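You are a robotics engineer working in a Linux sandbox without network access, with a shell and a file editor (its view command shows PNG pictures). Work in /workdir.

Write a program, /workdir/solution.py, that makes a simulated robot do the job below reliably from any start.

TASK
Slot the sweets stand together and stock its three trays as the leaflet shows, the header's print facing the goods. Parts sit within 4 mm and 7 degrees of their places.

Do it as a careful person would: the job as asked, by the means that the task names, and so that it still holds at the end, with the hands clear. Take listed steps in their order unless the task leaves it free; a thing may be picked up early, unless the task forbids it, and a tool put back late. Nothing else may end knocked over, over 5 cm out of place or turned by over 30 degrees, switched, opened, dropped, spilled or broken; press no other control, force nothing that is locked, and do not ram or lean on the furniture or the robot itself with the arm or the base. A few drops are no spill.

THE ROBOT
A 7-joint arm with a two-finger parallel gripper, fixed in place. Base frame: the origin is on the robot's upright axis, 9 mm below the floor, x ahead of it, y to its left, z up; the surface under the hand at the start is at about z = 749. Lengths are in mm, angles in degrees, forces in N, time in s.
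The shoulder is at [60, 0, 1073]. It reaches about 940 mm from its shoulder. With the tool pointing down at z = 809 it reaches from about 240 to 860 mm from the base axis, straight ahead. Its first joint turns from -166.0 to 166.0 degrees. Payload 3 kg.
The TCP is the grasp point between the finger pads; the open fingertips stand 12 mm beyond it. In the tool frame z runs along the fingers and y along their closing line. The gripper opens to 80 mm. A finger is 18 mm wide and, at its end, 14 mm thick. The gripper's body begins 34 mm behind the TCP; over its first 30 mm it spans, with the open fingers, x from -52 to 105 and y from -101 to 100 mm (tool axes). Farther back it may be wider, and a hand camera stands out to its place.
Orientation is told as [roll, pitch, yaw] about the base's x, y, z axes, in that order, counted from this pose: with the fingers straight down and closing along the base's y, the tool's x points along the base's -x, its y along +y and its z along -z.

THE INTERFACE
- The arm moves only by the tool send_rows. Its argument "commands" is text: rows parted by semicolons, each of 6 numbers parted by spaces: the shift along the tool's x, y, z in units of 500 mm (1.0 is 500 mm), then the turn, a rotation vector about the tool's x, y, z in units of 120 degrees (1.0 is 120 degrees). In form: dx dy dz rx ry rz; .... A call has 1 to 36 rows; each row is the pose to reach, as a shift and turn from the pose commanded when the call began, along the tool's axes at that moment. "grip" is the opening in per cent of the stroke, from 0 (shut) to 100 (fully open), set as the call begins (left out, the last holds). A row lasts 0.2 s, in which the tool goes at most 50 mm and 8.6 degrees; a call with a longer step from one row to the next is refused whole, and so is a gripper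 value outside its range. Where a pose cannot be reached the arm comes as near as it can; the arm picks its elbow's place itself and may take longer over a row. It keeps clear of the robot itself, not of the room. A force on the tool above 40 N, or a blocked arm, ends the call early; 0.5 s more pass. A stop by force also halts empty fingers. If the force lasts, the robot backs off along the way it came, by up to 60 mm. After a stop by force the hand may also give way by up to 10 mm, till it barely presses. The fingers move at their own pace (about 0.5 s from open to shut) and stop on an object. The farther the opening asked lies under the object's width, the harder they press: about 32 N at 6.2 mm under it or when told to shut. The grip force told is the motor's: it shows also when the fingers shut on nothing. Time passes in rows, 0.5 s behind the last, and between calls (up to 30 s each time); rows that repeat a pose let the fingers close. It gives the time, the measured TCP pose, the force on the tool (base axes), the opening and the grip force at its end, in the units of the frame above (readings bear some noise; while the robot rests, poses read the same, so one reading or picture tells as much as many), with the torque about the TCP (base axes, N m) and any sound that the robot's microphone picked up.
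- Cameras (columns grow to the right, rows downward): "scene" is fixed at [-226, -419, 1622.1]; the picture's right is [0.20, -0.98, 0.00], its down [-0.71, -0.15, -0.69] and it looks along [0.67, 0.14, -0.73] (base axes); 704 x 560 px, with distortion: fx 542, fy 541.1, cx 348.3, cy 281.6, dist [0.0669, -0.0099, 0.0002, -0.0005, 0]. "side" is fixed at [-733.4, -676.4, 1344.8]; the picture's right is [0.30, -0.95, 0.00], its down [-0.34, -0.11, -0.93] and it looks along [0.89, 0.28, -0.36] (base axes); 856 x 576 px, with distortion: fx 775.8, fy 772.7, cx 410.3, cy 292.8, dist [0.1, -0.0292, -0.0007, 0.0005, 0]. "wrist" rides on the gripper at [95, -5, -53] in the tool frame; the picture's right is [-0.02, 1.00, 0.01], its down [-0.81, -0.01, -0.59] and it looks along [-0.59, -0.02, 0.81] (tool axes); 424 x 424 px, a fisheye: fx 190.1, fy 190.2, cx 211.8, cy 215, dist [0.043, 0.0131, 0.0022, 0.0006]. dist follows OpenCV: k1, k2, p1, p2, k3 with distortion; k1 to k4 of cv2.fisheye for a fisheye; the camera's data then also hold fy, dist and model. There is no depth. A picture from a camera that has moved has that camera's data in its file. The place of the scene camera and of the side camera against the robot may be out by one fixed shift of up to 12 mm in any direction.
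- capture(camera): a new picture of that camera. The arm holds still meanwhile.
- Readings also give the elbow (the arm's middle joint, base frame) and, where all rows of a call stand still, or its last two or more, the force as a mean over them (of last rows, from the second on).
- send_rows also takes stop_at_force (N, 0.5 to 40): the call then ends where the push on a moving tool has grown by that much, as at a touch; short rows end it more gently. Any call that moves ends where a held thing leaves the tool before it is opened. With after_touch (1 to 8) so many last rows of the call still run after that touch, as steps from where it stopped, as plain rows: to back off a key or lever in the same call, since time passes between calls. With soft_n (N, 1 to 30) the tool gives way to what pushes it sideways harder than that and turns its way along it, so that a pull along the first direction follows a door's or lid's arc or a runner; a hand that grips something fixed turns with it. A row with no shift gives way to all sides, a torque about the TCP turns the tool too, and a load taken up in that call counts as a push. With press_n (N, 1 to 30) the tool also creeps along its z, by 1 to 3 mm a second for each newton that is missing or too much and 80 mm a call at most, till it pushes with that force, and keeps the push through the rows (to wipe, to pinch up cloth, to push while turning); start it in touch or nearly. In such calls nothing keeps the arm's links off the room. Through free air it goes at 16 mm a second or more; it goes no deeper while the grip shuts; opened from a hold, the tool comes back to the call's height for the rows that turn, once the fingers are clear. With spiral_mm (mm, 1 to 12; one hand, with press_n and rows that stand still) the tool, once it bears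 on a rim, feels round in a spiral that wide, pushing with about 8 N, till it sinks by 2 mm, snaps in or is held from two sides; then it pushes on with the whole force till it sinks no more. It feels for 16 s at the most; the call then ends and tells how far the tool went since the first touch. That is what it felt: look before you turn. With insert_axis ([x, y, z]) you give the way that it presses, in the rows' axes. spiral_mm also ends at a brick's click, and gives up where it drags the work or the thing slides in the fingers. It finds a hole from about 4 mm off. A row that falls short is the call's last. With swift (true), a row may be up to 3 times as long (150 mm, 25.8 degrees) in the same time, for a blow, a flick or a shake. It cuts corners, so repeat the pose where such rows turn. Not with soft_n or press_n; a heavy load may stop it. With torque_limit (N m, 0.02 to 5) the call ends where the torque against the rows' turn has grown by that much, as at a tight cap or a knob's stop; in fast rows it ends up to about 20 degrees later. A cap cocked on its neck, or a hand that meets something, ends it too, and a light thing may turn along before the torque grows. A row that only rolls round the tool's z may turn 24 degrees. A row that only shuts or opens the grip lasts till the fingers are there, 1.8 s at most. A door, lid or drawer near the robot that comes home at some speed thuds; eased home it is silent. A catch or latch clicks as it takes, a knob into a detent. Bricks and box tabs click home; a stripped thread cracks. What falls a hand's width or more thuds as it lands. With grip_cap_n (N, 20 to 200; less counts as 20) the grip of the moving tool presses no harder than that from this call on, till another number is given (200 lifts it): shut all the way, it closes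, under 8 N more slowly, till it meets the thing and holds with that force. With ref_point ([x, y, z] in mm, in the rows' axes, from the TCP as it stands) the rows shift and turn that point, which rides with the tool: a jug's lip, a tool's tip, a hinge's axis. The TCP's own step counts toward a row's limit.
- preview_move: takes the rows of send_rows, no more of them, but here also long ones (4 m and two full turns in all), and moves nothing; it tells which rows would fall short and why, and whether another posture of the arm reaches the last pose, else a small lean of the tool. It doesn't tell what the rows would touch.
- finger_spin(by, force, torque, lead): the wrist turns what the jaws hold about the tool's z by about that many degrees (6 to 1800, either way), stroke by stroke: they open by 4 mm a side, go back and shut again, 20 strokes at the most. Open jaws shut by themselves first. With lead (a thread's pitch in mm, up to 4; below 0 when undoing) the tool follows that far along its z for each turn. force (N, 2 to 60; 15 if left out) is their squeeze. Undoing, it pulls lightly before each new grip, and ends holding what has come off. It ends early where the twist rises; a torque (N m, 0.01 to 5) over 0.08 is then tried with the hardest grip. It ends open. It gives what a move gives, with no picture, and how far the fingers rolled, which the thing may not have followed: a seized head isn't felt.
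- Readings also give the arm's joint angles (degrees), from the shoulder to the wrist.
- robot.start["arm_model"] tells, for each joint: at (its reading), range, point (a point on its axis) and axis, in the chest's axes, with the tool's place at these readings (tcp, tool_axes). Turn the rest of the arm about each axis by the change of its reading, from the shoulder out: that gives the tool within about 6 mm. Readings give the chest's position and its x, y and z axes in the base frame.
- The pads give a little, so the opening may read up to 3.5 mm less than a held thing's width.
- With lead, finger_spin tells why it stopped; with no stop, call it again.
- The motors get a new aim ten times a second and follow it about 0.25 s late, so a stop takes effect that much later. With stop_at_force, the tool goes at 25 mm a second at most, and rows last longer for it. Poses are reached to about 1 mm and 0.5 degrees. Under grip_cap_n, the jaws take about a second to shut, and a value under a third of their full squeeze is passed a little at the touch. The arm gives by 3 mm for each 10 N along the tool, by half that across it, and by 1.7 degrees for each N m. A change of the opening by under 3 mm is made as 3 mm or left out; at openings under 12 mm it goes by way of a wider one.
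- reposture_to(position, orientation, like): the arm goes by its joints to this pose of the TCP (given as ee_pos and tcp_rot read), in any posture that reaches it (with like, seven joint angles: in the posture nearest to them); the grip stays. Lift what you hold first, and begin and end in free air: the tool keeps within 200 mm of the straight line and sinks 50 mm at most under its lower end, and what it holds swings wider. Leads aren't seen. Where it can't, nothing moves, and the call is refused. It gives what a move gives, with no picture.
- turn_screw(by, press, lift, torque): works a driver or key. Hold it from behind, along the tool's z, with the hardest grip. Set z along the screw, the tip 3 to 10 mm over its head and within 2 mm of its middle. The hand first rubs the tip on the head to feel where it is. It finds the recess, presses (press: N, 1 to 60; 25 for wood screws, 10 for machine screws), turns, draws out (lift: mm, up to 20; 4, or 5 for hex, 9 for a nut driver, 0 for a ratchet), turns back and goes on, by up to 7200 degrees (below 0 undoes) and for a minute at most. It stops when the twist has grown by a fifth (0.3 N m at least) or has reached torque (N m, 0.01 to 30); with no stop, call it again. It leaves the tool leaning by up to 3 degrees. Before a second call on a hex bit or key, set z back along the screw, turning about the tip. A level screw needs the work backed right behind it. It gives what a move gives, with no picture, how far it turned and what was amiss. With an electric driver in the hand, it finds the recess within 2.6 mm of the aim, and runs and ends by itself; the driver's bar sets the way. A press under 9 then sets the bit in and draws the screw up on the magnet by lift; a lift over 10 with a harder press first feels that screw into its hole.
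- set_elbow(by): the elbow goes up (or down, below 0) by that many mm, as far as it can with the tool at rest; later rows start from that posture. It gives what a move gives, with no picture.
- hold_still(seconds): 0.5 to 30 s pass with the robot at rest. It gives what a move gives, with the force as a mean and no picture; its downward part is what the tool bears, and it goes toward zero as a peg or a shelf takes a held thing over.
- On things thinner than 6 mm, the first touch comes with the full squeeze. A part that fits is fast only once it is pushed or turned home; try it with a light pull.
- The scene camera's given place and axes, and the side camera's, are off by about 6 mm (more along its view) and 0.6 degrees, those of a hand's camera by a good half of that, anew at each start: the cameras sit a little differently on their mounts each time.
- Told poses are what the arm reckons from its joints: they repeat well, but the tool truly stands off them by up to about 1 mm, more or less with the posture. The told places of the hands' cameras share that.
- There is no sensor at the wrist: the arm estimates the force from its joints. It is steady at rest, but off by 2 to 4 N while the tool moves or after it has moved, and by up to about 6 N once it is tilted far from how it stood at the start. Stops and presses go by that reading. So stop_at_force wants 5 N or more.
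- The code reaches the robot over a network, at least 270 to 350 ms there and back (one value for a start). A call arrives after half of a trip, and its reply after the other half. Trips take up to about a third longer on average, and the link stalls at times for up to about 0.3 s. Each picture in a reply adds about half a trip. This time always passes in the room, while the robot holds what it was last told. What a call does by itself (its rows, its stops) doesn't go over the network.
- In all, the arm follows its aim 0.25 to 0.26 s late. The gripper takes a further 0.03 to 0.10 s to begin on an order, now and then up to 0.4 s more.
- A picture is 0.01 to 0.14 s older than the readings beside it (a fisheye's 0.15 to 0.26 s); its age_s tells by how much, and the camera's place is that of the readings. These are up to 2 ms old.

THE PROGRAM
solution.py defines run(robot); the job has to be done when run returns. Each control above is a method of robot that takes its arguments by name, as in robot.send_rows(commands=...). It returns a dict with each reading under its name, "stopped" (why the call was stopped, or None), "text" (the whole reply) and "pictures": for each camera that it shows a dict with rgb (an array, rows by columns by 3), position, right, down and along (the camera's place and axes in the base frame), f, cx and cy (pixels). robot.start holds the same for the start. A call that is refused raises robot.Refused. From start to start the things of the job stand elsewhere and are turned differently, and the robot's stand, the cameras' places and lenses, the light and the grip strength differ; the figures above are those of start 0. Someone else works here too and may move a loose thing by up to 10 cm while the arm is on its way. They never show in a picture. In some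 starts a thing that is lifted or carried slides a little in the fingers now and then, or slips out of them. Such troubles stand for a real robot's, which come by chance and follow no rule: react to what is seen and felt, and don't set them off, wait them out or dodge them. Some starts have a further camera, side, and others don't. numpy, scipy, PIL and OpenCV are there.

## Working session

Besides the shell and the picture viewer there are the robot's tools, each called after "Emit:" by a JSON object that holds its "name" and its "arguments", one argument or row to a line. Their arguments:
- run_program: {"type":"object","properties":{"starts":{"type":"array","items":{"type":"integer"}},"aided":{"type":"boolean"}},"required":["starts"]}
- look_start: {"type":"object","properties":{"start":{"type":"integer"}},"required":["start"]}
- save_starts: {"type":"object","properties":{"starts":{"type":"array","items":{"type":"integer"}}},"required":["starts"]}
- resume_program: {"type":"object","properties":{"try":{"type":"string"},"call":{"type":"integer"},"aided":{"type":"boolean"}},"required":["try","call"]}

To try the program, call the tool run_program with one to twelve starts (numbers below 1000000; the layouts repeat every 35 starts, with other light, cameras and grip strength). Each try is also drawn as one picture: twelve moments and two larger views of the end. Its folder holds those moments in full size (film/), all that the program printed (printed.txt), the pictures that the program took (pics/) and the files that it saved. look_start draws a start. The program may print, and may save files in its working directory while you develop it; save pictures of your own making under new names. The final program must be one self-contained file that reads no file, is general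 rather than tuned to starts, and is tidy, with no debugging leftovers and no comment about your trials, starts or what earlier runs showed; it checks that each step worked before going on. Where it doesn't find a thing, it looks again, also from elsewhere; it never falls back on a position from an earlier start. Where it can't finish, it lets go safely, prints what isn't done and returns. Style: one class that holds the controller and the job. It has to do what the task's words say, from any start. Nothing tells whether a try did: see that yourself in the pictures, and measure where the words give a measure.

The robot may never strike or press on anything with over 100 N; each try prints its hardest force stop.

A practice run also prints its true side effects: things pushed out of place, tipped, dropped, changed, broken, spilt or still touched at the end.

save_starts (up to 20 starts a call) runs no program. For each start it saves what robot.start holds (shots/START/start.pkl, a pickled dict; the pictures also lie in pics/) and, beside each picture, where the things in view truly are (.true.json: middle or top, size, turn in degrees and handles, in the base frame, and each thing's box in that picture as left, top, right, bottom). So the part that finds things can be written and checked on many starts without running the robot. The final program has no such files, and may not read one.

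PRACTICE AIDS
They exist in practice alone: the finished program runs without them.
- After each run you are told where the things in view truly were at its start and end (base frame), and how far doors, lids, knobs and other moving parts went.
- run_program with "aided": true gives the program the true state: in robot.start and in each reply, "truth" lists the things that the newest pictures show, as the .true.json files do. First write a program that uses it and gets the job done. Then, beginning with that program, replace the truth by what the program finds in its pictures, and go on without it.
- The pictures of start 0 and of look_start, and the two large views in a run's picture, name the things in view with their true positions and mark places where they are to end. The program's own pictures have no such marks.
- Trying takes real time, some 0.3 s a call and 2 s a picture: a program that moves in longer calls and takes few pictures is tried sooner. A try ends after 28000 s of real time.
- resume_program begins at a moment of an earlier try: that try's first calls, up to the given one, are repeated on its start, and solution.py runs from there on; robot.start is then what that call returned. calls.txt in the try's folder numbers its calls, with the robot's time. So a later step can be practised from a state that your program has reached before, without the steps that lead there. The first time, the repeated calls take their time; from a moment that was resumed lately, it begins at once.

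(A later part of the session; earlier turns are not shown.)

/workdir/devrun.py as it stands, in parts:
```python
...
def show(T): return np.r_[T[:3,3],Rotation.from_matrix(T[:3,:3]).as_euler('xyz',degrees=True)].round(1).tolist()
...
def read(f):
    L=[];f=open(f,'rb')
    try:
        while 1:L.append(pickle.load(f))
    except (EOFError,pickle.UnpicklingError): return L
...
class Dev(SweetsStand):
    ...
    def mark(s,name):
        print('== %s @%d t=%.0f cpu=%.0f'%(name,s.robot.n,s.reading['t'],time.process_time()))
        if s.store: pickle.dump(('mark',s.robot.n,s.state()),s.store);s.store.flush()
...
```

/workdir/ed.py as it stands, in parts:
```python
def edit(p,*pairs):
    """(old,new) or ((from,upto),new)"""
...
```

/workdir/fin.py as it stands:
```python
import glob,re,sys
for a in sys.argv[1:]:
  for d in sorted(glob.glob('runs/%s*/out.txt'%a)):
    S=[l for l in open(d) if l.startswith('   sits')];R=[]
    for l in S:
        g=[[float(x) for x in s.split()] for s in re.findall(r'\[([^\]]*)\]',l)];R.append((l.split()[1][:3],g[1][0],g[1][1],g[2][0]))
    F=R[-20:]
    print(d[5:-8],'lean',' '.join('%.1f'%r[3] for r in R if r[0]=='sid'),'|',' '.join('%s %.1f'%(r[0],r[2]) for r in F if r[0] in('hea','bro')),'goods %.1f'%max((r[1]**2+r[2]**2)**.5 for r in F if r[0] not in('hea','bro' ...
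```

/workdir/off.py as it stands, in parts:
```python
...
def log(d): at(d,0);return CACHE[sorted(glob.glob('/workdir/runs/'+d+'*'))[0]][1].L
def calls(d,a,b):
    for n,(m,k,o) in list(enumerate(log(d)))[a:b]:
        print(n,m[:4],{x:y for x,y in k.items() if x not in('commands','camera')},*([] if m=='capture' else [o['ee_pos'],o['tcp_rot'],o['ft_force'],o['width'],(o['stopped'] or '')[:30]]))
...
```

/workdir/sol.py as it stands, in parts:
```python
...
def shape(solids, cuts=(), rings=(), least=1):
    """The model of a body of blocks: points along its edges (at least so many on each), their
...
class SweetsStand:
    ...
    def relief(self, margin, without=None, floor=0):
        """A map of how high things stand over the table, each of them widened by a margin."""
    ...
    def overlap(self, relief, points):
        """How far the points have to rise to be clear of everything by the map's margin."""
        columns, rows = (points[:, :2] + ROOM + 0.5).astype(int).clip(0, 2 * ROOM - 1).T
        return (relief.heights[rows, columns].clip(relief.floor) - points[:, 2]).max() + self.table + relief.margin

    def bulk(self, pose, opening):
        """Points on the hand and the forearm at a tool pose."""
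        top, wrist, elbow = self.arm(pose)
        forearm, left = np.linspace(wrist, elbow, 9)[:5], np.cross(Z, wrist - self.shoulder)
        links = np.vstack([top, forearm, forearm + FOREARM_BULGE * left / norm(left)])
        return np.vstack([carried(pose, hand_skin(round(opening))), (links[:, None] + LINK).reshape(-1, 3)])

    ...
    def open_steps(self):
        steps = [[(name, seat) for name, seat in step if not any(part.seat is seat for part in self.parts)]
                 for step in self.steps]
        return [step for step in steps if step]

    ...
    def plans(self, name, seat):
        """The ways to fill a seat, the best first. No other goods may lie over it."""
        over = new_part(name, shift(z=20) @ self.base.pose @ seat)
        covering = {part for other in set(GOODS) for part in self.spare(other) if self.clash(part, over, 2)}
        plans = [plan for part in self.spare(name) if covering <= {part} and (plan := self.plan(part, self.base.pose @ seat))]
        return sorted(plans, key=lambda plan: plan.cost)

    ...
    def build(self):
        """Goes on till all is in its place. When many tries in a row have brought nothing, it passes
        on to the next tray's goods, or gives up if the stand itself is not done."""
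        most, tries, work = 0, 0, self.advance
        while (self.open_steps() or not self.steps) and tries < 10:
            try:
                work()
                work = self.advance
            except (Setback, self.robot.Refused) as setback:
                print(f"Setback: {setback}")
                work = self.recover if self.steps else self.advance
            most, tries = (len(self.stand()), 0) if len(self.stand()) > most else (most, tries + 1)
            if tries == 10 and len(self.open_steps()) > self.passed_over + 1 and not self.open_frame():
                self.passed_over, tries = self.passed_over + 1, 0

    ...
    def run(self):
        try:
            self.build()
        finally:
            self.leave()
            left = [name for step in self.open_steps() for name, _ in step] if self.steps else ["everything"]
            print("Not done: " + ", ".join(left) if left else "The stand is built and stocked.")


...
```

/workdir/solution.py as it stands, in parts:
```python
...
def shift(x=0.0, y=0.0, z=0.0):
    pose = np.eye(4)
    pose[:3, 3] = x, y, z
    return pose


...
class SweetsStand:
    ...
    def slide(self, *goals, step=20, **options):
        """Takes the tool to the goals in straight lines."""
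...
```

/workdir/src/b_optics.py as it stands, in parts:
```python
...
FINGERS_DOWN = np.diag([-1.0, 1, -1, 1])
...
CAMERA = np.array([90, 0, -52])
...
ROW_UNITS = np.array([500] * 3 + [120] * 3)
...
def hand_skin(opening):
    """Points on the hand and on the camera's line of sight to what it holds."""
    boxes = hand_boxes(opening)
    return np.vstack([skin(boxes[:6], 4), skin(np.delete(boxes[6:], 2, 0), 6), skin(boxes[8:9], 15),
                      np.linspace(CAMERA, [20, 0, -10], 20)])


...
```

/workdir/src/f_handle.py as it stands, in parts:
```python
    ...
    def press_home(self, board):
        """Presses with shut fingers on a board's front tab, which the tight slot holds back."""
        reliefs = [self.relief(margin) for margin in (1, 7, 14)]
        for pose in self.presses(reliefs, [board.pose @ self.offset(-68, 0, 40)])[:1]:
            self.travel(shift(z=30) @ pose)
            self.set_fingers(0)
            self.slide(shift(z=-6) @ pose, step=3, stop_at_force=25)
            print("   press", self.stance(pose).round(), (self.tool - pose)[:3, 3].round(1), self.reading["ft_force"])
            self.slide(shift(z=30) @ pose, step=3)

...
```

Emit:
{"name": "run_program", "arguments": {
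  "starts": [240,241,242,243,244,245,246,247,248,249,250,251],
  "aided": true
}}

```text
start 240: the program ran to its end; ended at 1497 s after 616 calls; force stops 0; side effects: none; picture: runs/062_start240/film.png
truly, at the start (base frame, mm): side board middle [367.0, 715.0, 841.0], turned 44.0 degrees; side board middle [392.0, 738.0, 841.0], turned 44.0 degrees; white stand tray middle [78.0, 546.0, 759.0], turned 133.0 degrees; mint gum pack middle [361.0, 187.0, 778.0], turned 158.0 degrees; mint gum pack middle [654.0, 88.0, 778.0], turned -77.0 degrees; lemon drop pack middle [547.0, 200.0, 778.0], turned -151.0 degrees; cherry drop pack middle [272.0, 245.0, 778.0], turned -10.0 degrees; cherry drop pack middle [379.0, 65.0, 778.0], turned -30.0 degrees; black stand tray middle [212.0, 663.0, 759.0], turned -55.0 degrees; hazelnut tube middle [568.0, 458.0, 786.0], turned 24.0 degrees; peanut tube middle [625.0, 223.0, 786.0], turned 53.0 degrees; raisin tube middle [707.0, 249.0, 786.0], turned 128.0 degrees; peanut tube middle [766.0, 108.0, 786.0], turned -122.0 degrees; hazelnut tube middle [448.0, 83.0, 786.0], turned -145.0 degrees; brown stand tray middle [175.0, 564.0, 759.0], turned 138.0 degrees; rose delight pack middle [752.0, 225.0, 785.0], turned 56.0 degrees
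truly, at the end (base frame, mm): side board middle [410.0, 292.0, 840.0], turned -92.0 degrees; side board middle [419.0, 528.0, 840.0], turned -92.0 degrees; white stand tray middle [351.0, 413.0, 788.0], turned 88.0 degrees; mint gum pack middle [352.0, 457.0, 812.0], turned -92.0 degrees; mint gum pack middle [354.0, 500.0, 812.0], turned -92.0 degrees; lemon drop pack middle [351.0, 413.0, 812.0], turned 88.0 degrees; cherry drop pack middle [347.0, 326.0, 812.0], turned 88.0 degrees; cherry drop pack middle [348.0, 369.0, 812.0], turned 88.0 degrees; black stand tray middle [401.0, 410.0, 817.0], turned -92.0 degrees; hazelnut tube middle [404.0, 498.0, 849.0], turned -8.0 degrees; peanut tube middle [399.0, 366.0, 849.0], turned -110.0 degrees; raisin tube middle [400.0, 410.0, 849.0], turned -84.0 degrees; peanut tube middle [402.0, 453.0, 849.0], turned -94.0 degrees; hazelnut tube middle [398.0, 323.0, 849.0], turned 123.0 degrees; brown stand tray middle [451.0, 409.0, 846.0], turned 88.0 degrees; rose delight pack middle [455.0, 490.0, 877.0], turned 88.0 degrees

start 241: the program ran to its end; ended at 1363 s after 601 calls; force stops 0; side effects: none; picture: runs/062_start241/film.png
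truly, at the start (base frame, mm): side board middle [788.0, 433.0, 837.0], turned -1.0 degrees; side board middle [823.0, 432.0, 837.0], turned -1.0 degrees; white stand tray middle [672.0, 542.0, 753.0], turned -78.0 degrees; mint gum pack middle [646.0, -148.0, 773.0], turned 133.0 degrees; mint gum pack middle [662.0, -63.0, 773.0], turned -36.0 degrees; lemon drop pack middle [489.0, 30.0, 773.0], turned -154.0 degrees; cherry drop pack middle [852.0, -52.0, 773.0], turned 101.0 degrees; cherry drop pack middle [416.0, 279.0, 773.0], turned -37.0 degrees; black stand tray middle [505.0, 535.0, 753.0], turned -80.0 degrees; hazelnut tube middle [724.0, -164.0, 781.0], turned 68.0 degrees; peanut tube middle [700.0, -290.0, 781.0], turned -154.0 degrees; raisin tube middle [560.0, -62.0, 781.0], turned -106.0 degrees; peanut tube middle [441.0, 100.0, 781.0], turned 147.0 degrees; hazelnut tube middle [465.0, -142.0, 781.0], turned -101.0 degrees; brown stand tray middle [432.0, 467.0, 753.0], turned -80.0 degrees; rose delight pack middle [851.0, 68.0, 780.0], turned -5.0 degrees
truly, at the end (base frame, mm): side board middle [641.0, 36.0, 836.0], turned -91.0 degrees; side board middle [646.0, 279.0, 836.0], turned -91.0 degrees; white stand tray middle [578.0, 159.0, 783.0], turned -91.0 degrees; mint gum pack middle [580.0, 249.0, 807.0], turned 89.0 degrees; mint gum pack middle [579.0, 204.0, 807.0], turned 89.0 degrees; lemon drop pack middle [577.0, 160.0, 807.0], turned -92.0 degrees; cherry drop pack middle [576.0, 114.0, 807.0], turned 88.0 degrees; cherry drop pack middle [576.0, 69.0, 807.0], turned -91.0 degrees; black stand tray middle [630.0, 158.0, 813.0], turned -91.0 degrees; hazelnut tube middle [632.0, 248.0, 845.0], turned 98.0 degrees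; peanut tube middle [631.0, 203.0, 845.0], turned -95.0 degrees; raisin tube middle [630.0, 158.0, 845.0], turned -57.0 degrees; peanut tube middle [629.0, 114.0, 845.0], turned 176.0 degrees; hazelnut tube middle [629.0, 69.0, 845.0], turned -172.0 degrees; brown stand tray middle [682.0, 157.0, 843.0], turned -91.0 degrees; rose delight pack middle [681.0, 74.0, 875.0], turned 89.0 degrees

start 242: the program ran to its end; ended at 1351 s after 590 calls; force stops 0; side effects: none; picture: runs/062_start242/film.png
truly, at the start (base frame, mm): side board middle [207.0, 813.0, 826.0], turned -159.0 degrees; side board middle [240.0, 825.0, 826.0], turned -159.0 degrees; white stand tray middle [71.0, 726.0, 743.0], turned -48.0 degrees; mint gum pack middle [560.0, 191.0, 762.0], turned -84.0 degrees; mint gum pack middle [636.0, 305.0, 762.0], turned 159.0 degrees; lemon drop pack middle [630.0, 401.0, 762.0], turned 180.0 degrees; cherry drop pack middle [618.0, 19.0, 762.0], turned 175.0 degrees; cherry drop pack middle [509.0, 23.0, 762.0], turned 103.0 degrees; black stand tray middle [15.0, 665.0, 743.0], turned 137.0 degrees; hazelnut tube middle [669.0, 184.0, 770.0], turned 32.0 degrees; peanut tube middle [723.0, 214.0, 770.0], turned 134.0 degrees; raisin tube middle [202.0, 317.0, 770.0], turned 45.0 degrees; peanut tube middle [389.0, 206.0, 770.0], turned 67.0 degrees; hazelnut tube middle [509.0, 363.0, 770.0], turned -108.0 degrees; brown stand tray middle [14.0, 504.0, 743.0], turned 131.0 degrees; rose delight pack middle [511.0, 498.0, 769.0], turned 78.0 degrees
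truly, at the end (base frame, mm): side board middle [342.0, 362.0, 825.0], turned -59.0 degrees; side board middle [219.0, 570.0, 825.0], turned -59.0 degrees; white stand tray middle [225.0, 433.0, 772.0], turned -59.0 degrees; mint gum pack middle [180.0, 510.0, 796.0], turned -59.0 degrees; mint gum pack middle [203.0, 470.0, 796.0], turned -61.0 degrees; lemon drop pack middle [226.0, 434.0, 796.0], turned -59.0 degrees; cherry drop pack middle [247.0, 395.0, 796.0], turned -59.0 degrees; cherry drop pack middle [271.0, 355.0, 797.0], turned -59.0 degrees; black stand tray middle [269.0, 458.0, 802.0], turned 121.0 degrees; hazelnut tube middle [224.0, 536.0, 834.0], turned 62.0 degrees; peanut tube middle [247.0, 497.0, 834.0], turned -175.0 degrees; raisin tube middle [270.0, 458.0, 834.0], turned 46.0 degrees; peanut tube middle [292.0, 419.0, 834.0], turned 107.0 degrees; hazelnut tube middle [316.0, 382.0, 834.0], turned 162.0 degrees; brown stand tray middle [314.0, 485.0, 832.0], turned 121.0 degrees; rose delight pack middle [271.0, 558.0, 863.0], turned -60.0 degrees

start 243: the program ran to its end; ended at 1353 s after 575 calls; force stops 1, the hardest at 40 N; side effects: none; picture: runs/062_start243/film.png
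truly, at the start (base frame, mm): side board middle [721.0, 366.0, 836.0], turned 169.0 degrees; side board middle [755.0, 360.0, 836.0], turned 169.0 degrees; white stand tray middle [564.0, 462.0, 753.0], turned 75.0 degrees; mint gum pack middle [390.0, -369.0, 772.0], turned 125.0 degrees; mint gum pack middle [689.0, 62.0, 772.0], turned -55.0 degrees; lemon drop pack middle [312.0, -285.0, 772.0], turned -45.0 degrees; cherry drop pack middle [285.0, -194.0, 772.0], turned 74.0 degrees; cherry drop pack middle [296.0, -423.0, 772.0], turned -7.0 degrees; black stand tray middle [346.0, 371.0, 753.0], turned -101.0 degrees; hazelnut tube middle [434.0, -222.0, 780.0], turned -125.0 degrees; peanut tube middle [500.0, -190.0, 780.0], turned -30.0 degrees; raisin tube middle [381.0, -122.0, 780.0], turned 30.0 degrees; peanut tube middle [409.0, -279.0, 780.0], turned -32.0 degrees; hazelnut tube middle [350.0, -237.0, 780.0], turned 86.0 degrees; brown stand tray middle [473.0, 403.0, 753.0], turned 81.0 degrees; rose delight pack middle [610.0, -197.0, 779.0], turned 113.0 degrees
truly, at the end (base frame, mm): side board middle [473.0, 202.0, 835.0], turned 98.0 degrees; side board middle [507.0, -34.0, 835.0], turned 98.0 degrees; white stand tray middle [555.0, 92.0, 782.0], turned 98.0 degrees; mint gum pack middle [561.0, 47.0, 806.0], turned 98.0 degrees; mint gum pack middle [568.0, 5.0, 806.0], turned -82.0 degrees; lemon drop pack middle [555.0, 92.0, 806.0], turned 97.0 degrees; cherry drop pack middle [543.0, 178.0, 806.0], turned -81.0 degrees; cherry drop pack middle [550.0, 135.0, 806.0], turned 98.0 degrees; black stand tray middle [504.0, 85.0, 812.0], turned -82.0 degrees; hazelnut tube middle [491.0, 172.0, 843.0], turned -38.0 degrees; peanut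 tube middle [510.0, 42.0, 843.0], turned 47.0 degrees; raisin tube middle [503.0, 85.0, 843.0], turned 159.0 degrees; peanut tube middle [497.0, 129.0, 843.0], turned 177.0 degrees; hazelnut tube middle [516.0, -2.0, 843.0], turned -67.0 degrees; brown stand tray middle [453.0, 79.0, 841.0], turned 98.0 degrees; rose delight pack middle [465.0, -1.0, 872.0], turned 98.0 degrees

start 244: the program ran to its end; ended at 1416 s after 606 calls; force stops 0; side effects: none; picture: runs/062_start244/film.png
truly, at the start (base frame, mm): side board middle [244.0, 766.0, 824.0], turned 60.0 degrees; side board middle [260.0, 794.0, 824.0], turned 60.0 degrees; white stand tray middle [41.0, 493.0, 745.0], turned 131.0 degrees; mint gum pack middle [466.0, 160.0, 763.0], turned 109.0 degrees; mint gum pack middle [502.0, 296.0, 763.0], turned -41.0 degrees; lemon drop pack middle [477.0, 367.0, 763.0], turned -30.0 degrees; cherry drop pack middle [664.0, 360.0, 763.0], turned 144.0 degrees; cherry drop pack middle [473.0, 608.0, 763.0], turned -37.0 degrees; black stand tray middle [107.0, 731.0, 745.0], turned 140.0 degrees; hazelnut tube middle [310.0, 225.0, 771.0], turned -104.0 degrees; peanut tube middle [615.0, 391.0, 771.0], turned 96.0 degrees; raisin tube middle [549.0, 205.0, 771.0], turned 121.0 degrees; peanut tube middle [693.0, 267.0, 771.0], turned 37.0 degrees; hazelnut tube middle [516.0, 486.0, 771.0], turned 146.0 degrees; brown stand tray middle [72.0, 626.0, 745.0], turned 135.0 degrees; rose delight pack middle [558.0, 352.0, 770.0], turned -134.0 degrees
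truly, at the end (base frame, mm): side board middle [374.0, 370.0, 823.0], turned -49.0 degrees; side board middle [227.0, 541.0, 823.0], turned -49.0 degrees; white stand tray middle [255.0, 416.0, 773.0], turned 131.0 degrees; mint gum pack middle [201.0, 479.0, 796.0], turned 131.0 degrees; mint gum pack middle [228.0, 447.0, 796.0], turned 131.0 degrees; lemon drop pack middle [255.0, 416.0, 796.0], turned 131.0 degrees; cherry drop pack middle [309.0, 353.0, 796.0], turned -49.0 degrees; cherry drop pack middle [282.0, 385.0, 796.0], turned -49.0 degrees; black stand tray middle [291.0, 447.0, 801.0], turned 131.0 degrees; hazelnut tube middle [345.0, 384.0, 831.0], turned 125.0 degrees; peanut tube middle [318.0, 416.0, 831.0], turned 26.0 degrees; raisin tube middle [291.0, 447.0, 831.0], turned -178.0 degrees; peanut tube middle [263.0, 479.0, 831.0], turned 97.0 degrees; hazelnut tube middle [237.0, 511.0, 831.0], turned 147.0 degrees; brown stand tray middle [328.0, 479.0, 829.0], turned 131.0 degrees; rose delight pack middle [277.0, 538.0, 858.0], turned 131.0 degrees

start 245: the program ran to its end; ended at 1200 s after 522 calls; force stops 0; side effects: none; picture: runs/062_start245/film.png
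truly, at the start (base frame, mm): side board middle [891.0, -168.0, 840.0], turned -77.0 degrees; side board middle [899.0, -201.0, 840.0], turned -77.0 degrees; white stand tray middle [807.0, -40.0, 759.0], turned -126.0 degrees; mint gum pack middle [413.0, -689.0, 778.0], turned -106.0 degrees; mint gum pack middle [172.0, -663.0, 778.0], turned 176.0 degrees; lemon drop pack middle [292.0, -704.0, 778.0], turned -169.0 degrees; cherry drop pack middle [793.0, -302.0, 778.0], turned 114.0 degrees; cherry drop pack middle [529.0, -549.0, 778.0], turned -72.0 degrees; black stand tray middle [689.0, 61.0, 759.0], turned -127.0 degrees; hazelnut tube middle [404.0, -411.0, 785.0], turned -151.0 degrees; peanut tube middle [206.0, -480.0, 785.0], turned -18.0 degrees; raisin tube middle [519.0, -124.0, 785.0], turned 129.0 degrees; peanut tube middle [343.0, -484.0, 785.0], turned 139.0 degrees; hazelnut tube middle [455.0, -488.0, 785.0], turned 47.0 degrees; brown stand tray middle [743.0, 12.0, 759.0], turned -131.0 degrees; rose delight pack middle [360.0, -607.0, 785.0], turned -113.0 degrees
truly, at the end (base frame, mm): side board middle [503.0, -336.0, 839.0], turned -136.0 degrees; side board middle [670.0, -174.0, 839.0], turned -136.0 degrees; white stand tray middle [544.0, -210.0, 788.0], turned -136.0 degrees; mint gum pack middle [575.0, -179.0, 811.0], turned 44.0 degrees; mint gum pack middle [606.0, -150.0, 811.0], turned -135.0 degrees; lemon drop pack middle [544.0, -210.0, 811.0], turned -136.0 degrees; cherry drop pack middle [512.0, -240.0, 811.0], turned 44.0 degrees; cherry drop pack middle [483.0, -269.0, 811.0], turned 45.0 degrees; black stand tray middle [578.0, -245.0, 816.0], turned -136.0 degrees; hazelnut tube middle [517.0, -305.0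, 847.0], turned -107.0 degrees; peanut tube middle [547.0, -274.0, 847.0], turned -33.0 degrees; raisin tube middle [577.0, -245.0, 847.0], turned 142.0 degrees; peanut tube middle [609.0, -215.0, 847.0], turned -166.0 degrees; hazelnut tube middle [640.0, -185.0, 847.0], turned 81.0 degrees; brown stand tray middle [612.0, -282.0, 845.0], turned -136.0 degrees; rose delight pack middle [555.0, -338.0, 875.0], turned -136.0 degrees

start 246: the program ran to its end; ended at 1357 s after 581 calls; force stops 1, the hardest at 40 N; side effects: none; picture: runs/062_start246/film.png
truly, at the start (base frame, mm): side board middle [712.0, 428.0, 833.0], turned 34.0 degrees; side board middle [739.0, 447.0, 833.0], turned 34.0 degrees; white stand tray middle [400.0, 507.0, 753.0], turned -71.0 degrees; mint gum pack middle [763.0, 104.0, 772.0], turned -37.0 degrees; mint gum pack middle [560.0, -359.0, 772.0], turned 134.0 degrees; lemon drop pack middle [752.0, -6.0, 772.0], turned -13.0 degrees; cherry drop pack middle [575.0, -28.0, 772.0], turned -1.0 degrees; cherry drop pack middle [726.0, -388.0, 772.0], turned 67.0 degrees; black stand tray middle [325.0, 454.0, 753.0], turned -77.0 degrees; hazelnut tube middle [511.0, -171.0, 779.0], turned 53.0 degrees; peanut tube middle [748.0, -292.0, 779.0], turned 61.0 degrees; raisin tube middle [494.0, -77.0, 779.0], turned -138.0 degrees; peanut tube middle [569.0, -81.0, 779.0], turned -7.0 degrees; hazelnut tube middle [658.0, -234.0, 779.0], turned -48.0 degrees; brown stand tray middle [521.0, 505.0, 753.0], turned -92.0 degrees; rose delight pack middle [660.0, -65.0, 779.0], turned -136.0 degrees
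truly, at the end (base frame, mm): side board middle [601.0, 63.0, 832.0], turned -93.0 degrees; side board middle [612.0, 294.0, 832.0], turned -93.0 degrees; white stand tray middle [544.0, 181.0, 782.0], turned -93.0 degrees; mint gum pack middle [548.0, 267.0, 805.0], turned -93.0 degrees; mint gum pack middle [546.0, 223.0, 805.0], turned -93.0 degrees; lemon drop pack middle [543.0, 181.0, 805.0], turned 87.0 degrees; cherry drop pack middle [540.0, 97.0, 805.0], turned 87.0 degrees; cherry drop pack middle [541.0, 139.0, 805.0], turned -93.0 degrees; black stand tray middle [593.0, 178.0, 810.0], turned -93.0 degrees; hazelnut tube middle [588.0, 93.0, 841.0], turned 112.0 degrees; peanut tube middle [595.0, 221.0, 841.0], turned 48.0 degrees; raisin tube middle [593.0, 179.0, 841.0], turned -163.0 degrees; peanut tube middle [591.0, 136.0, 841.0], turned -41.0 degrees; hazelnut tube middle [597.0, 264.0, 841.0], turned -2.0 degrees; brown stand tray middle [643.0, 176.0, 839.0], turned 87.0 degrees; rose delight pack middle [639.0, 97.0, 869.0], turned 87.0 degrees

start 247: the program ran to its end; ended at 1413 s after 590 calls; force stops 0; side effects: none; picture: runs/062_start247/film.png
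truly, at the start (base frame, mm): side board middle [615.0, 308.0, 825.0], turned -14.0 degrees; side board middle [647.0, 300.0, 825.0], turned -14.0 degrees; white stand tray middle [451.0, 300.0, 746.0], turned -111.0 degrees; mint gum pack middle [458.0, -384.0, 764.0], turned 22.0 degrees; mint gum pack middle [538.0, -435.0, 764.0], turned -41.0 degrees; lemon drop pack middle [356.0, 120.0, 764.0], turned 132.0 degrees; cherry drop pack middle [476.0, -285.0, 764.0], turned -66.0 degrees; cherry drop pack middle [261.0, -304.0, 764.0], turned -15.0 degrees; black stand tray middle [373.0, 376.0, 746.0], turned -108.0 degrees; hazelnut tube middle [205.0, -454.0, 772.0], turned 29.0 degrees; peanut tube middle [341.0, -216.0, 772.0], turned 153.0 degrees; raisin tube middle [296.0, -77.0, 772.0], turned 155.0 degrees; peanut tube middle [277.0, -210.0, 772.0], turned 41.0 degrees; hazelnut tube middle [532.0, -282.0, 772.0], turned 158.0 degrees; brown stand tray middle [542.0, 263.0, 746.0], turned -97.0 degrees; rose delight pack middle [404.0, -537.0, 771.0], turned -137.0 degrees
truly, at the end (base frame, mm): side board middle [433.0, -139.0, 824.0], turned 71.0 degrees; side board middle [507.0, 77.0, 824.0], turned 71.0 degrees; white stand tray middle [528.0, -51.0, 774.0], turned -109.0 degrees; mint gum pack middle [501.0, -131.0, 797.0], turned 71.0 degrees; mint gum pack middle [514.0, -90.0, 797.0], turned 71.0 degrees; lemon drop pack middle [529.0, -52.0, 797.0], turned -109.0 degrees; cherry drop pack middle [556.0, 29.0, 797.0], turned 71.0 degrees; cherry drop pack middle [543.0, -11.0, 797.0], turned 71.0 degrees; black stand tray middle [483.0, -35.0, 802.0], turned -109.0 degrees; hazelnut tube middle [510.0, 45.0, 833.0], turned 130.0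 degrees; peanut tube middle [497.0, 4.0, 833.0], turned -126.0 degrees; raisin tube middle [483.0, -35.0, 833.0], turned -155.0 degrees; peanut tube middle [468.0, -75.0, 833.0], turned 111.0 degrees; hazelnut tube middle [455.0, -114.0, 833.0], turned -41.0 degrees; brown stand tray middle [437.0, -19.0, 830.0], turned -109.0 degrees; rose delight pack middle [411.0, -93.0, 860.0], turned -109.0 degrees

start 248: the program ran to its end; ended at 1388 s after 572 calls; force stops 0; side effects: none; picture: runs/062_start248/film.png
truly, at the start (base frame, mm): side board middle [673.0, -102.0, 827.0], turned -36.0 degrees; side board middle [700.0, -123.0, 827.0], turned -36.0 degrees; white stand tray middle [547.0, 31.0, 744.0], turned -117.0 degrees; mint gum pack middle [79.0, -543.0, 763.0], turned 128.0 degrees; mint gum pack middle [21.0, -620.0, 763.0], turned 11.0 degrees; lemon drop pack middle [253.0, -393.0, 763.0], turned 46.0 degrees; cherry drop pack middle [94.0, -446.0, 763.0], turned -38.0 degrees; cherry drop pack middle [97.0, -390.0, 763.0], turned -30.0 degrees; black stand tray middle [411.0, -26.0, 744.0], turned 49.0 degrees; hazelnut tube middle [203.0, -505.0, 771.0], turned 74.0 degrees; peanut tube middle [213.0, -317.0, 771.0], turned 168.0 degrees; raisin tube middle [217.0, -255.0, 771.0], turned -133.0 degrees; peanut tube middle [233.0, -606.0, 771.0], turned -154.0 degrees; hazelnut tube middle [151.0, -283.0, 771.0], turned -60.0 degrees; brown stand tray middle [636.0, -16.0, 744.0], turned -126.0 degrees; rose delight pack middle [140.0, -657.0, 770.0], turned -28.0 degrees
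truly, at the end (base frame, mm): side board middle [348.0, -380.0, 826.0], turned 52.0 degrees; side board middle [498.0, -191.0, 826.0], turned 52.0 degrees; white stand tray middle [475.0, -326.0, 773.0], turned -128.0 degrees; mint gum pack middle [447.0, -361.0, 798.0], turned 52.0 degrees; mint gum pack middle [419.0, -396.0, 798.0], turned 51.0 degrees; lemon drop pack middle [475.0, -325.0, 798.0], turned -128.0 degrees; cherry drop pack middle [503.0, -292.0, 798.0], turned 51.0 degrees; cherry drop pack middle [530.0, -255.0, 798.0], turned 51.0 degrees; black stand tray middle [434.0, -294.0, 803.0], turned 52.0 degrees; hazelnut tube middle [379.0, -364.0, 835.0], turned -94.0 degrees; peanut tube middle [462.0, -259.0, 835.0], turned -60.0 degrees; raisin tube middle [434.0, -294.0, 835.0], turned 49.0 degrees; peanut tube middle [406.0, -329.0, 835.0], turned -71.0 degrees; hazelnut tube middle [489.0, -224.0, 835.0], turned 42.0 degrees; brown stand tray middle [394.0, -262.0, 833.0], turned -129.0 degrees; rose delight pack middle [343.0, -326.0, 864.0], turned 51.0 degrees

start 249: the program ran to its end; ended at 1467 s after 600 calls; force stops 0; side effects: none; picture: runs/062_start249/film.png
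truly, at the start (base frame, mm): side board middle [172.0, 747.0, 841.0], turned 39.0 degrees; side board middle [199.0, 769.0, 841.0], turned 39.0 degrees; white stand tray middle [69.0, 642.0, 757.0], turned -42.0 degrees; mint gum pack middle [641.0, 468.0, 776.0], turned -127.0 degrees; mint gum pack middle [369.0, 145.0, 776.0], turned -47.0 degrees; lemon drop pack middle [739.0, 251.0, 776.0], turned 76.0 degrees; cherry drop pack middle [613.0, -27.0, 776.0], turned -87.0 degrees; cherry drop pack middle [568.0, 182.0, 776.0], turned -40.0 degrees; black stand tray middle [47.0, 557.0, 757.0], turned -46.0 degrees; hazelnut tube middle [191.0, 421.0, 784.0], turned -11.0 degrees; peanut tube middle [428.0, 147.0, 784.0], turned 109.0 degrees; raisin tube middle [625.0, 262.0, 784.0], turned -79.0 degrees; peanut tube middle [645.0, 109.0, 784.0], turned -127.0 degrees; hazelnut tube middle [778.0, 152.0, 784.0], turned 139.0 degrees; brown stand tray middle [115.0, 708.0, 757.0], turned -46.0 degrees; rose delight pack middle [485.0, 299.0, 783.0], turned 148.0 degrees
truly, at the end (base frame, mm): side board middle [413.0, 372.0, 840.0], turned -82.0 degrees; side board middle [380.0, 613.0, 840.0], turned -82.0 degrees; white stand tray middle [332.0, 484.0, 786.0], turned -82.0 degrees; mint gum pack middle [320.0, 573.0, 811.0], turned -82.0 degrees; mint gum pack middle [325.0, 529.0, 811.0], turned 98.0 degrees; lemon drop pack middle [331.0, 483.0, 811.0], turned 98.0 degrees; cherry drop pack middle [345.0, 396.0, 811.0], turned 99.0 degrees; cherry drop pack middle [338.0, 440.0, 811.0], turned 98.0 degrees; black stand tray middle [382.0, 491.0, 816.0], turned -82.0 degrees; hazelnut tube middle [395.0, 403.0, 849.0], turned 113.0 degrees; peanut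 tube middle [388.0, 447.0, 849.0], turned 136.0 degrees; raisin tube middle [383.0, 491.0, 849.0], turned -52.0 degrees; peanut tube middle [376.0, 536.0, 849.0], turned -89.0 degrees; hazelnut tube middle [370.0, 580.0, 849.0], turned 156.0 degrees; brown stand tray middle [434.0, 498.0, 846.0], turned -82.0 degrees; rose delight pack middle [445.0, 416.0, 878.0], turned 98.0 degrees

start 250: the program ran to its end; ended at 1345 s after 599 calls; force stops 1, the hardest at 43 N; side effects: none; picture: runs/062_start250/film.png
truly, at the start (base frame, mm): side board middle [651.0, 311.0, 828.0], turned -18.0 degrees; side board middle [683.0, 301.0, 828.0], turned -18.0 degrees; white stand tray middle [601.0, 341.0, 747.0], turned 72.0 degrees; mint gum pack middle [339.0, 142.0, 765.0], turned -129.0 degrees; mint gum pack middle [325.0, -333.0, 765.0], turned 64.0 degrees; lemon drop pack middle [385.0, -353.0, 765.0], turned -102.0 degrees; cherry drop pack middle [316.0, 59.0, 765.0], turned 17.0 degrees; cherry drop pack middle [246.0, -307.0, 765.0], turned 39.0 degrees; black stand tray middle [393.0, 344.0, 747.0], turned 70.0 degrees; hazelnut tube middle [301.0, -268.0, 773.0], turned 106.0 degrees; peanut tube middle [598.0, -250.0, 773.0], turned -41.0 degrees; raisin tube middle [529.0, -275.0, 773.0], turned -55.0 degrees; peanut tube middle [565.0, -309.0, 773.0], turned -115.0 degrees; hazelnut tube middle [299.0, 4.0, 773.0], turned 113.0 degrees; brown stand tray middle [484.0, 350.0, 747.0], turned 71.0 degrees; rose delight pack middle [243.0, -431.0, 773.0], turned -56.0 degrees
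truly, at the end (base frame, mm): side board middle [517.0, -81.0, 827.0], turned -90.0 degrees; side board middle [517.0, 154.0, 827.0], turned -90.0 degrees; white stand tray middle [454.0, 37.0, 775.0], turned 90.0 degrees; mint gum pack middle [453.0, 81.0, 799.0], turned -90.0 degrees; mint gum pack middle [454.0, 123.0, 799.0], turned 90.0 degrees; lemon drop pack middle [454.0, 36.0, 799.0], turned 90.0 degrees; cherry drop pack middle [453.0, -49.0, 799.0], turned 90.0 degrees; cherry drop pack middle [453.0, -7.0, 799.0], turned 90.0 degrees; black stand tray middle [504.0, 37.0, 804.0], turned 90.0 degrees; hazelnut tube middle [504.0, 123.0, 836.0], turned 165.0 degrees; peanut tube middle [504.0, 80.0, 836.0], turned 30.0 degrees; raisin tube middle [504.0, 37.0, 836.0], turned 15.0 degrees; peanut tube middle [503.0, -6.0, 836.0], turned -125.0 degrees; hazelnut tube middle [504.0, -50.0, 836.0], turned -18.0 degrees; brown stand tray middle [553.0, 37.0, 833.0], turned 90.0 degrees; rose delight pack middle [554.0, 118.0, 864.0], turned -90.0 degrees

start 251: the program ran to its end; ended at 1822 s after 733 calls; force stops 0; side effects: none; picture: runs/062_start251/film.png
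truly, at the start (base frame, mm): side board middle [704.0, 232.0, 833.0], turned -10.0 degrees; side board middle [737.0, 227.0, 833.0], turned -10.0 degrees; white stand tray middle [598.0, 371.0, 752.0], turned -96.0 degrees; mint gum pack middle [376.0, 190.0, 771.0], turned 158.0 degrees; mint gum pack middle [364.0, -211.0, 771.0], turned -87.0 degrees; lemon drop pack middle [669.0, -156.0, 771.0], turned -117.0 degrees; cherry drop pack middle [425.0, -256.0, 771.0], turned -75.0 degrees; cherry drop pack middle [537.0, -171.0, 771.0], turned 101.0 degrees; black stand tray middle [370.0, 435.0, 752.0], turned -87.0 degrees; hazelnut tube middle [676.0, -410.0, 779.0], turned 15.0 degrees; peanut tube middle [716.0, -54.0, 779.0], turned 165.0 degrees; raisin tube middle [454.0, -185.0, 779.0], turned 133.0 degrees; peanut tube middle [400.0, -406.0, 779.0], turned 154.0 degrees; hazelnut tube middle [371.0, -500.0, 779.0], turned 168.0 degrees; brown stand tray middle [479.0, 391.0, 752.0], turned 101.0 degrees; rose delight pack middle [395.0, 3.0, 778.0], turned 114.0 degrees
truly, at the end (base frame, mm): side board middle [539.0, 156.0, 832.0], turned 102.0 degrees; side board middle [586.0, -72.0, 832.0], turned 102.0 degrees; white stand tray middle [624.0, 55.0, 781.0], turned 102.0 degrees; mint gum pack middle [632.0, 13.0, 804.0], turned 101.0 degrees; mint gum pack middle [642.0, -28.0, 804.0], turned -78.0 degrees; lemon drop pack middle [625.0, 55.0, 804.0], turned 101.0 degrees; cherry drop pack middle [616.0, 98.0, 804.0], turned 102.0 degrees; cherry drop pack middle [607.0, 139.0, 804.0], turned -78.0 degrees; black stand tray middle [575.0, 45.0, 810.0], turned 102.0 degrees; hazelnut tube middle [558.0, 128.0, 840.0], turned -63.0 degrees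; peanut tube middle [567.0, 86.0, 840.0], turned -44.0 degrees; raisin tube middle [575.0, 45.0, 840.0], turned 11.0 degrees; peanut tube middle [583.0, 3.0, 840.0], turned -89.0 degrees; hazelnut tube middle [593.0, -39.0, 840.0], turned 30.0 degrees; brown stand tray middle [527.0, 35.0, 838.0], turned -78.0 degrees; rose delight pack middle [543.0, -44.0, 869.0], turned 102.0 degrees
```

```bash
cd /workdir && cp /tmp/final_058.py solution.py; ls runs | tail -1; python3 fin.py 062
```

```text
062_start251
062_start240 lean -0.1 -0.8 -0.0 0.1 -0.0 | hea 0.7 goods 1.4
062_start241 lean 1.3 0.7 0.2 -0.2 0.5 | hea 1.5 goods 1.7
062_start242 lean -0.3 -1.6 -0.4 -0.5 -0.3 -0.2 -0.1 | hea 1.1 goods 1.4
062_start243 lean 0.6 -0.1 0.6 | hea -1.2 goods 2.3
062_start244 lean 1.2 0.2 -1.3 0.4 -0.3 0.5 | hea -0.3 goods 1.2
062_start245 lean 0.0 0.2 -0.1 | hea -1.2 goods 1.4
062_start246 lean 1.7 0.9 0.4 -0.1 0.6 -0.1 0.0 | hea 1.1 goods 1.4
062_start247 lean -0.1 -0.2 -1.6 -1.5 -0.0 -0.7 0.0 | hea -0.2 goods 1.6
062_start248 lean -0.1 -0.1 -0.1 | hea -0.3 goods 1.6
062_start249 lean 0.0 0.4 -0.1 | hea 0.0 goods 2.4
062_start250 lean 1.6 0.5 -0.5 0.8 0.1 0.8 0.1 0.1 | hea 0.8 goods 2.2
062_start251 lean -0.1 -0.0 -0.2 | hea 0.9 goods 2.2
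```

```bash
cd /workdir; for d in runs/062_*; do echo "${d:14} $(grep -E 'Setback|Not done|stocked|FAILED' $d/out.txt | sed 's/Setback: //; s/The stand is built and //' | tr '\n' ';')"; done; for s in 243 246 250; do grep -E '^  !' runs/062_start$s/out.txt | grep -v ": F'" | cut -c1-260; done
```

```text
240 the rose pack slipped out;the rose pack slipped out;stocked.;
241 the cherry pack slipped out;stocked.;
242 the cherry pack slipped out;stocked.;
243 things have moved round the white tray;stocked.;
244 things have moved round the side board;stocked.;
245 stocked.;
246 stocked.;
247 the side board does not sit right;stocked.;
248 things have moved round the brown tray;stocked.;
249 the cherry pack slipped out;the hazelnut tube slipped out;stocked.;
250 the arm did not get where it should;the rose pack slipped out;stocked.;
251 the pistachio pack slipped out;the peanut tube slipped out;the raisin tube slipped out;something is in the way of the raisin tube;the raisin tube slipped out;stocked.;
  !87 [-1.6, 0.0, 0.2] ['stops so far: 1, the hardest at 40 N', 'stopped in row 12: the force on the tool passed its limit at 40 N (the readings are from after the stop)']
  !105 [0.8, 1.8, -0.3] ['stops so far: 1, the hardest at 40 N', 'stopped in row 12: the force on the tool passed its limit at 40 N (the readings are from after the stop)']
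  !390 [-1.0, 1.3, -2.0] ['stops so far: 1, the hardest at 43 N', 'stopped in row 6: the force on the tool passed its limit at 43 N (the readings are from after the stop)']
  !530 [-2.7, 3.6, 0.2] ['stops so far: 1, the hardest at 43 N', 'stopped in row 4: the held thing left the tool']
```

```bash
cd /workdir && python3 - <<'E'
from off import *
for d,a,b in (('062_start243',85,89),('062_start246',103,107),('062_start250',385,394)):
    print(d);calls(d,a,b)
for d,n in (('062_start243',87),('062_start250',390)):
    L=log(d);rows=np.array([[float(x) for x in r.split()] for r in L[n][1]['commands'].split(';')])*ROW_UNITS;print(rows.round().astype(int).tolist()[:14]);print(L[n][2]['joint angles'],L[n][2]['elbow'],L[n][2]['ft_torque'])
E
grep -B9 -A6 '!390' runs/062_start250/out.txt | cut -c1-170
```

```text
062_start243
85 send {} [525.4, 207.5, 828.3] [-0.1, 0.3, 24.1] [-2.0, 1.0, -0.6] 35.3 
86 send {'grip': 0.0} [525.4, 207.5, 828.3] [-0.1, 0.3, 24.1] [-2.2, 0.9, -0.6] 0.0 
87 send {'stop_at_force': 25} [527.4, 208.0, 798.6] [-0.2, 0.0, 24.0] [-1.6, 0.0, 0.2] 0.0 stopped in row 12: the force o
88 send {} [526.0, 208.1, 828.6] [-0.2, 0.0, 24.1] [-1.1, 0.9, -0.9] 0.0 
062_start246
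103 send {} [544.8, 62.3, 827.0] [-0.1, -0.2, -3.1] [0.0, 3.0, -0.2] 15.7 
104 send {'grip': 0.0} [544.8, 62.3, 827.0] [-0.1, -0.2, -3.1] [-0.1, 3.0, 0.0] 0.0 
105 send {'stop_at_force': 25} [545.0, 61.9, 797.3] [-0.1, -0.1, -2.6] [0.8, 1.8, -0.3] 0.0 stopped in row 12: the force o
106 send {} [545.2, 61.4, 827.0] [-0.1, -0.1, -2.6] [-1.3, 2.1, -2.0] 0.0 
062_start250
385 capt {}
386 send {'stop_at_force': 9} [599.1, -250.5, 794.8] [0.0, 0.0, 0.0] [0.4, 2.1, -1.5] 50.8 
387 send {'grip': 0.0, 'grip_cap_n': 20} [598.9, -250.8, 794.6] [0.3, -0.4, 0.1] [-0.9, 1.9, -2.1] 32.8 
388 send {} [598.6, -250.6, 820.1] [0.3, -0.4, 0.1] [-0.6, 2.1, -1.5] 32.8 
389 send {} [504.2, 79.6, 947.7] [0.1, -0.3, 89.8] [0.6, 2.7, -0.6] 32.8 
390 send {} [512.6, 81.6, 917.3] [-7.9, -1.1, 89.8] [-1.0, 1.3, -2.0] 32.8 stopped in row 6: the force on
391 send {} [512.2, 81.8, 941.7] [-7.6, -1.2, 89.9] [-1.2, 1.1, -2.0] 32.8 
392 send {} [513.9, 75.6, 1037.6] [0.2, -0.1, 100.1] [-0.8, 2.3, 0.5] 32.8 
393 send {} [514.1, 75.6, 1010.4] [0.1, -0.1, 100.1] [-0.3, 2.3, 0.1] 32.8 
[[0, 0, 3, 0, 0, 0], [0, 0, 6, 0, 0, 0], [0, 0, 9, 0, 0, 0], [0, 0, 12, 0, 0, 0], [0, 0, 15, 0, 0, 0], [-1, 0, 18, 0, 0, 0], [-1, 0, 21, 0, 0, 0], [-1, 0, 24, 0, 0, 0], [-1, 0, 27, 0, 0, 0], [-1, 0, 30, 0, 0, 0], [-1, 0, 33, 0, 0, 0], [-1, 0, 36, 0, 0, 0], [-1, 0, 36, 0, 0, 0]]
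[-0.7, 25.7, 21.9, 133.3, -23.7, 24.4, 16.9] [267.0, 28.0, 1324.0] [-0.09, -0.23, 0.03]
[[0, 0, 10, 0, 0, 0], [0, 0, 22, 0, 0, 0], [0, 0, 33, 0, 0, 0], [0, 0, 44, 0, 0, 0], [0, 0, 55, 0, 0, 0], [0, 0, 55, 0, 0, 0]]
[17.8, -2.2, -7.6, 150.3, -1.5, 23.9, -78.3] [130.1, 10.9, 1392.0] [-0.11, -0.03, -0.08]
== hazelnut tube @363 t=795 cpu=121
   plan hazelnut tube cost 4.0 open 18/10 rise 0.0 [0.0, 0.0, 57.2, 0.0, 0.0, -50.0] [360.0, -48.0, -279.0, -0.0, 0.0, -2.0]
   width 32.8 32.9 21.8
   gate [0 0] [0. 0.] True [ 0.1 -0.3 -4.8] -0.6
   off [ 0.4 -0.9 -0.   0.1 -0.  -0. ] [-0.2, 1.6, 2.6]
   sits hazelnut tube [1.05 0.66] [-0.2 -0.9 -0. ] [ 0. -0.]
== peanut tube @381 t=835 cpu=124
   plan peanut tube cost 10.3 open 18/10 rise 0.1 [0.0, 0.0, 57.2, 0.0, 0.0, 0.0] [594.0, -25.0, -279.0, -0.0, 0.0, 25.0]
   width 32.8 32.9 22.1
  !390 [-1.0, 1.3, -2.0] ['stops so far: 1, the hardest at 43 N', 'stopped in row 6: the force on the tool passed its limit at 43 N (the readings are from after the stop)
Setback: the arm did not get where it should
FOUND True []
  !404 [-0.8, 2.1, 0.1] ['stops so far: 1, the hardest at 43 N', 'stopped in row 13: F']
   sits header [1.03 0.43] [-1.   0.9 -0. ] [0. 1.]
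   sits hazelnut tube [1.02 0.94] [-0.1 -0.  -0. ] [0.1 0. ]
   sits lemon pack [1.04 0.93] [ 0.4  0.4 -0. ] [ 0.1 -0. ]
```

```bash
cd /workdir && cat > t42.py <<'E'
from off import *
S=mark('062_start250',381);name,seat=S.open_steps()[0][0];p=S.plans(name,seat)[0];T=p.goal@p.twin@p.hold
print(show(T@FINGERS_DOWN),'cost %.1f'%p.cost,[round(S.overlap(S.relief(m,p.part),S.bulk(T,p.release))-m) for m in (1,2,3)],len(S.bulk(T,50)))
E
python3 t42.py; python3 - <<'E'
from ed import edit
edit('src/b_optics.py',('''    """Points on the hand and on the camera's line of sight to what it holds."""''','''    """Points on the hand and on the camera's line of sight to what it holds. Along the hand's edges
    they lie so close that the thin header cannot pass between them."""'''),
("                      np.linspace(CAMERA, [20, 0, -10], 20)])","                      *[shape([box]).points[::2] for box in boxes[6:]], np.linspace(CAMERA, [20, 0, -10], 20)])"))
E
sh build.sh; python3 t42.py; python3 - <<'E'
from devrun import *
o=[]
for f in sorted(glob.glob('runs/062*/log.pkl')):
    L=read(f)
    for n,(m,k,r) in enumerate(L):
        if k.get('stop_at_force')==25: o.append('%.1f/%d%s'%(r['ee_pos'][2]-L[n-1][2]['ee_pos'][2]+30,r['ft_force'][2],'*'*bool(r['stopped'])))
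print(*o)
E
```

```text
[504.3, 79.9, 856.9, 0.0, 0.0, 89.9] cost 10.3 [-1, 72, 72] 7452
[504.3, 79.9, 866.9, 0.0, 16.0, 139.9] cost 18.5 [1, 20, 20] 8716
-1.0/17 0.8/12 0.5/21 0.9/19 -0.2/16 0.9/15 0.3/0* -0.3/15 0.2/21 0.9/16 0.6/15 0.6/11 0.3/0* 0.3/12 -0.4/14 8.9/0* 0.0/17 -0.1/15 0.0/18 -0.8/16 0.1/13 0.0/14 -0.6/2* -0.4/14 0.4/13
```

```bash
cd /workdir && python3 - <<'E'
from ed import edit
edit('src/f_handle.py',("self.slide(shift(z=-6) @ pose, step=3, stop_at_force=25)","self.slide(shift(z=-4) @ pose, step=3, stop_at_force=25)"))
E
sh build.sh && rm -rf /tmp/src_063 && cp -r src /tmp/src_063 && cp stub_full.py solution.py
```

```text
(no output)
```

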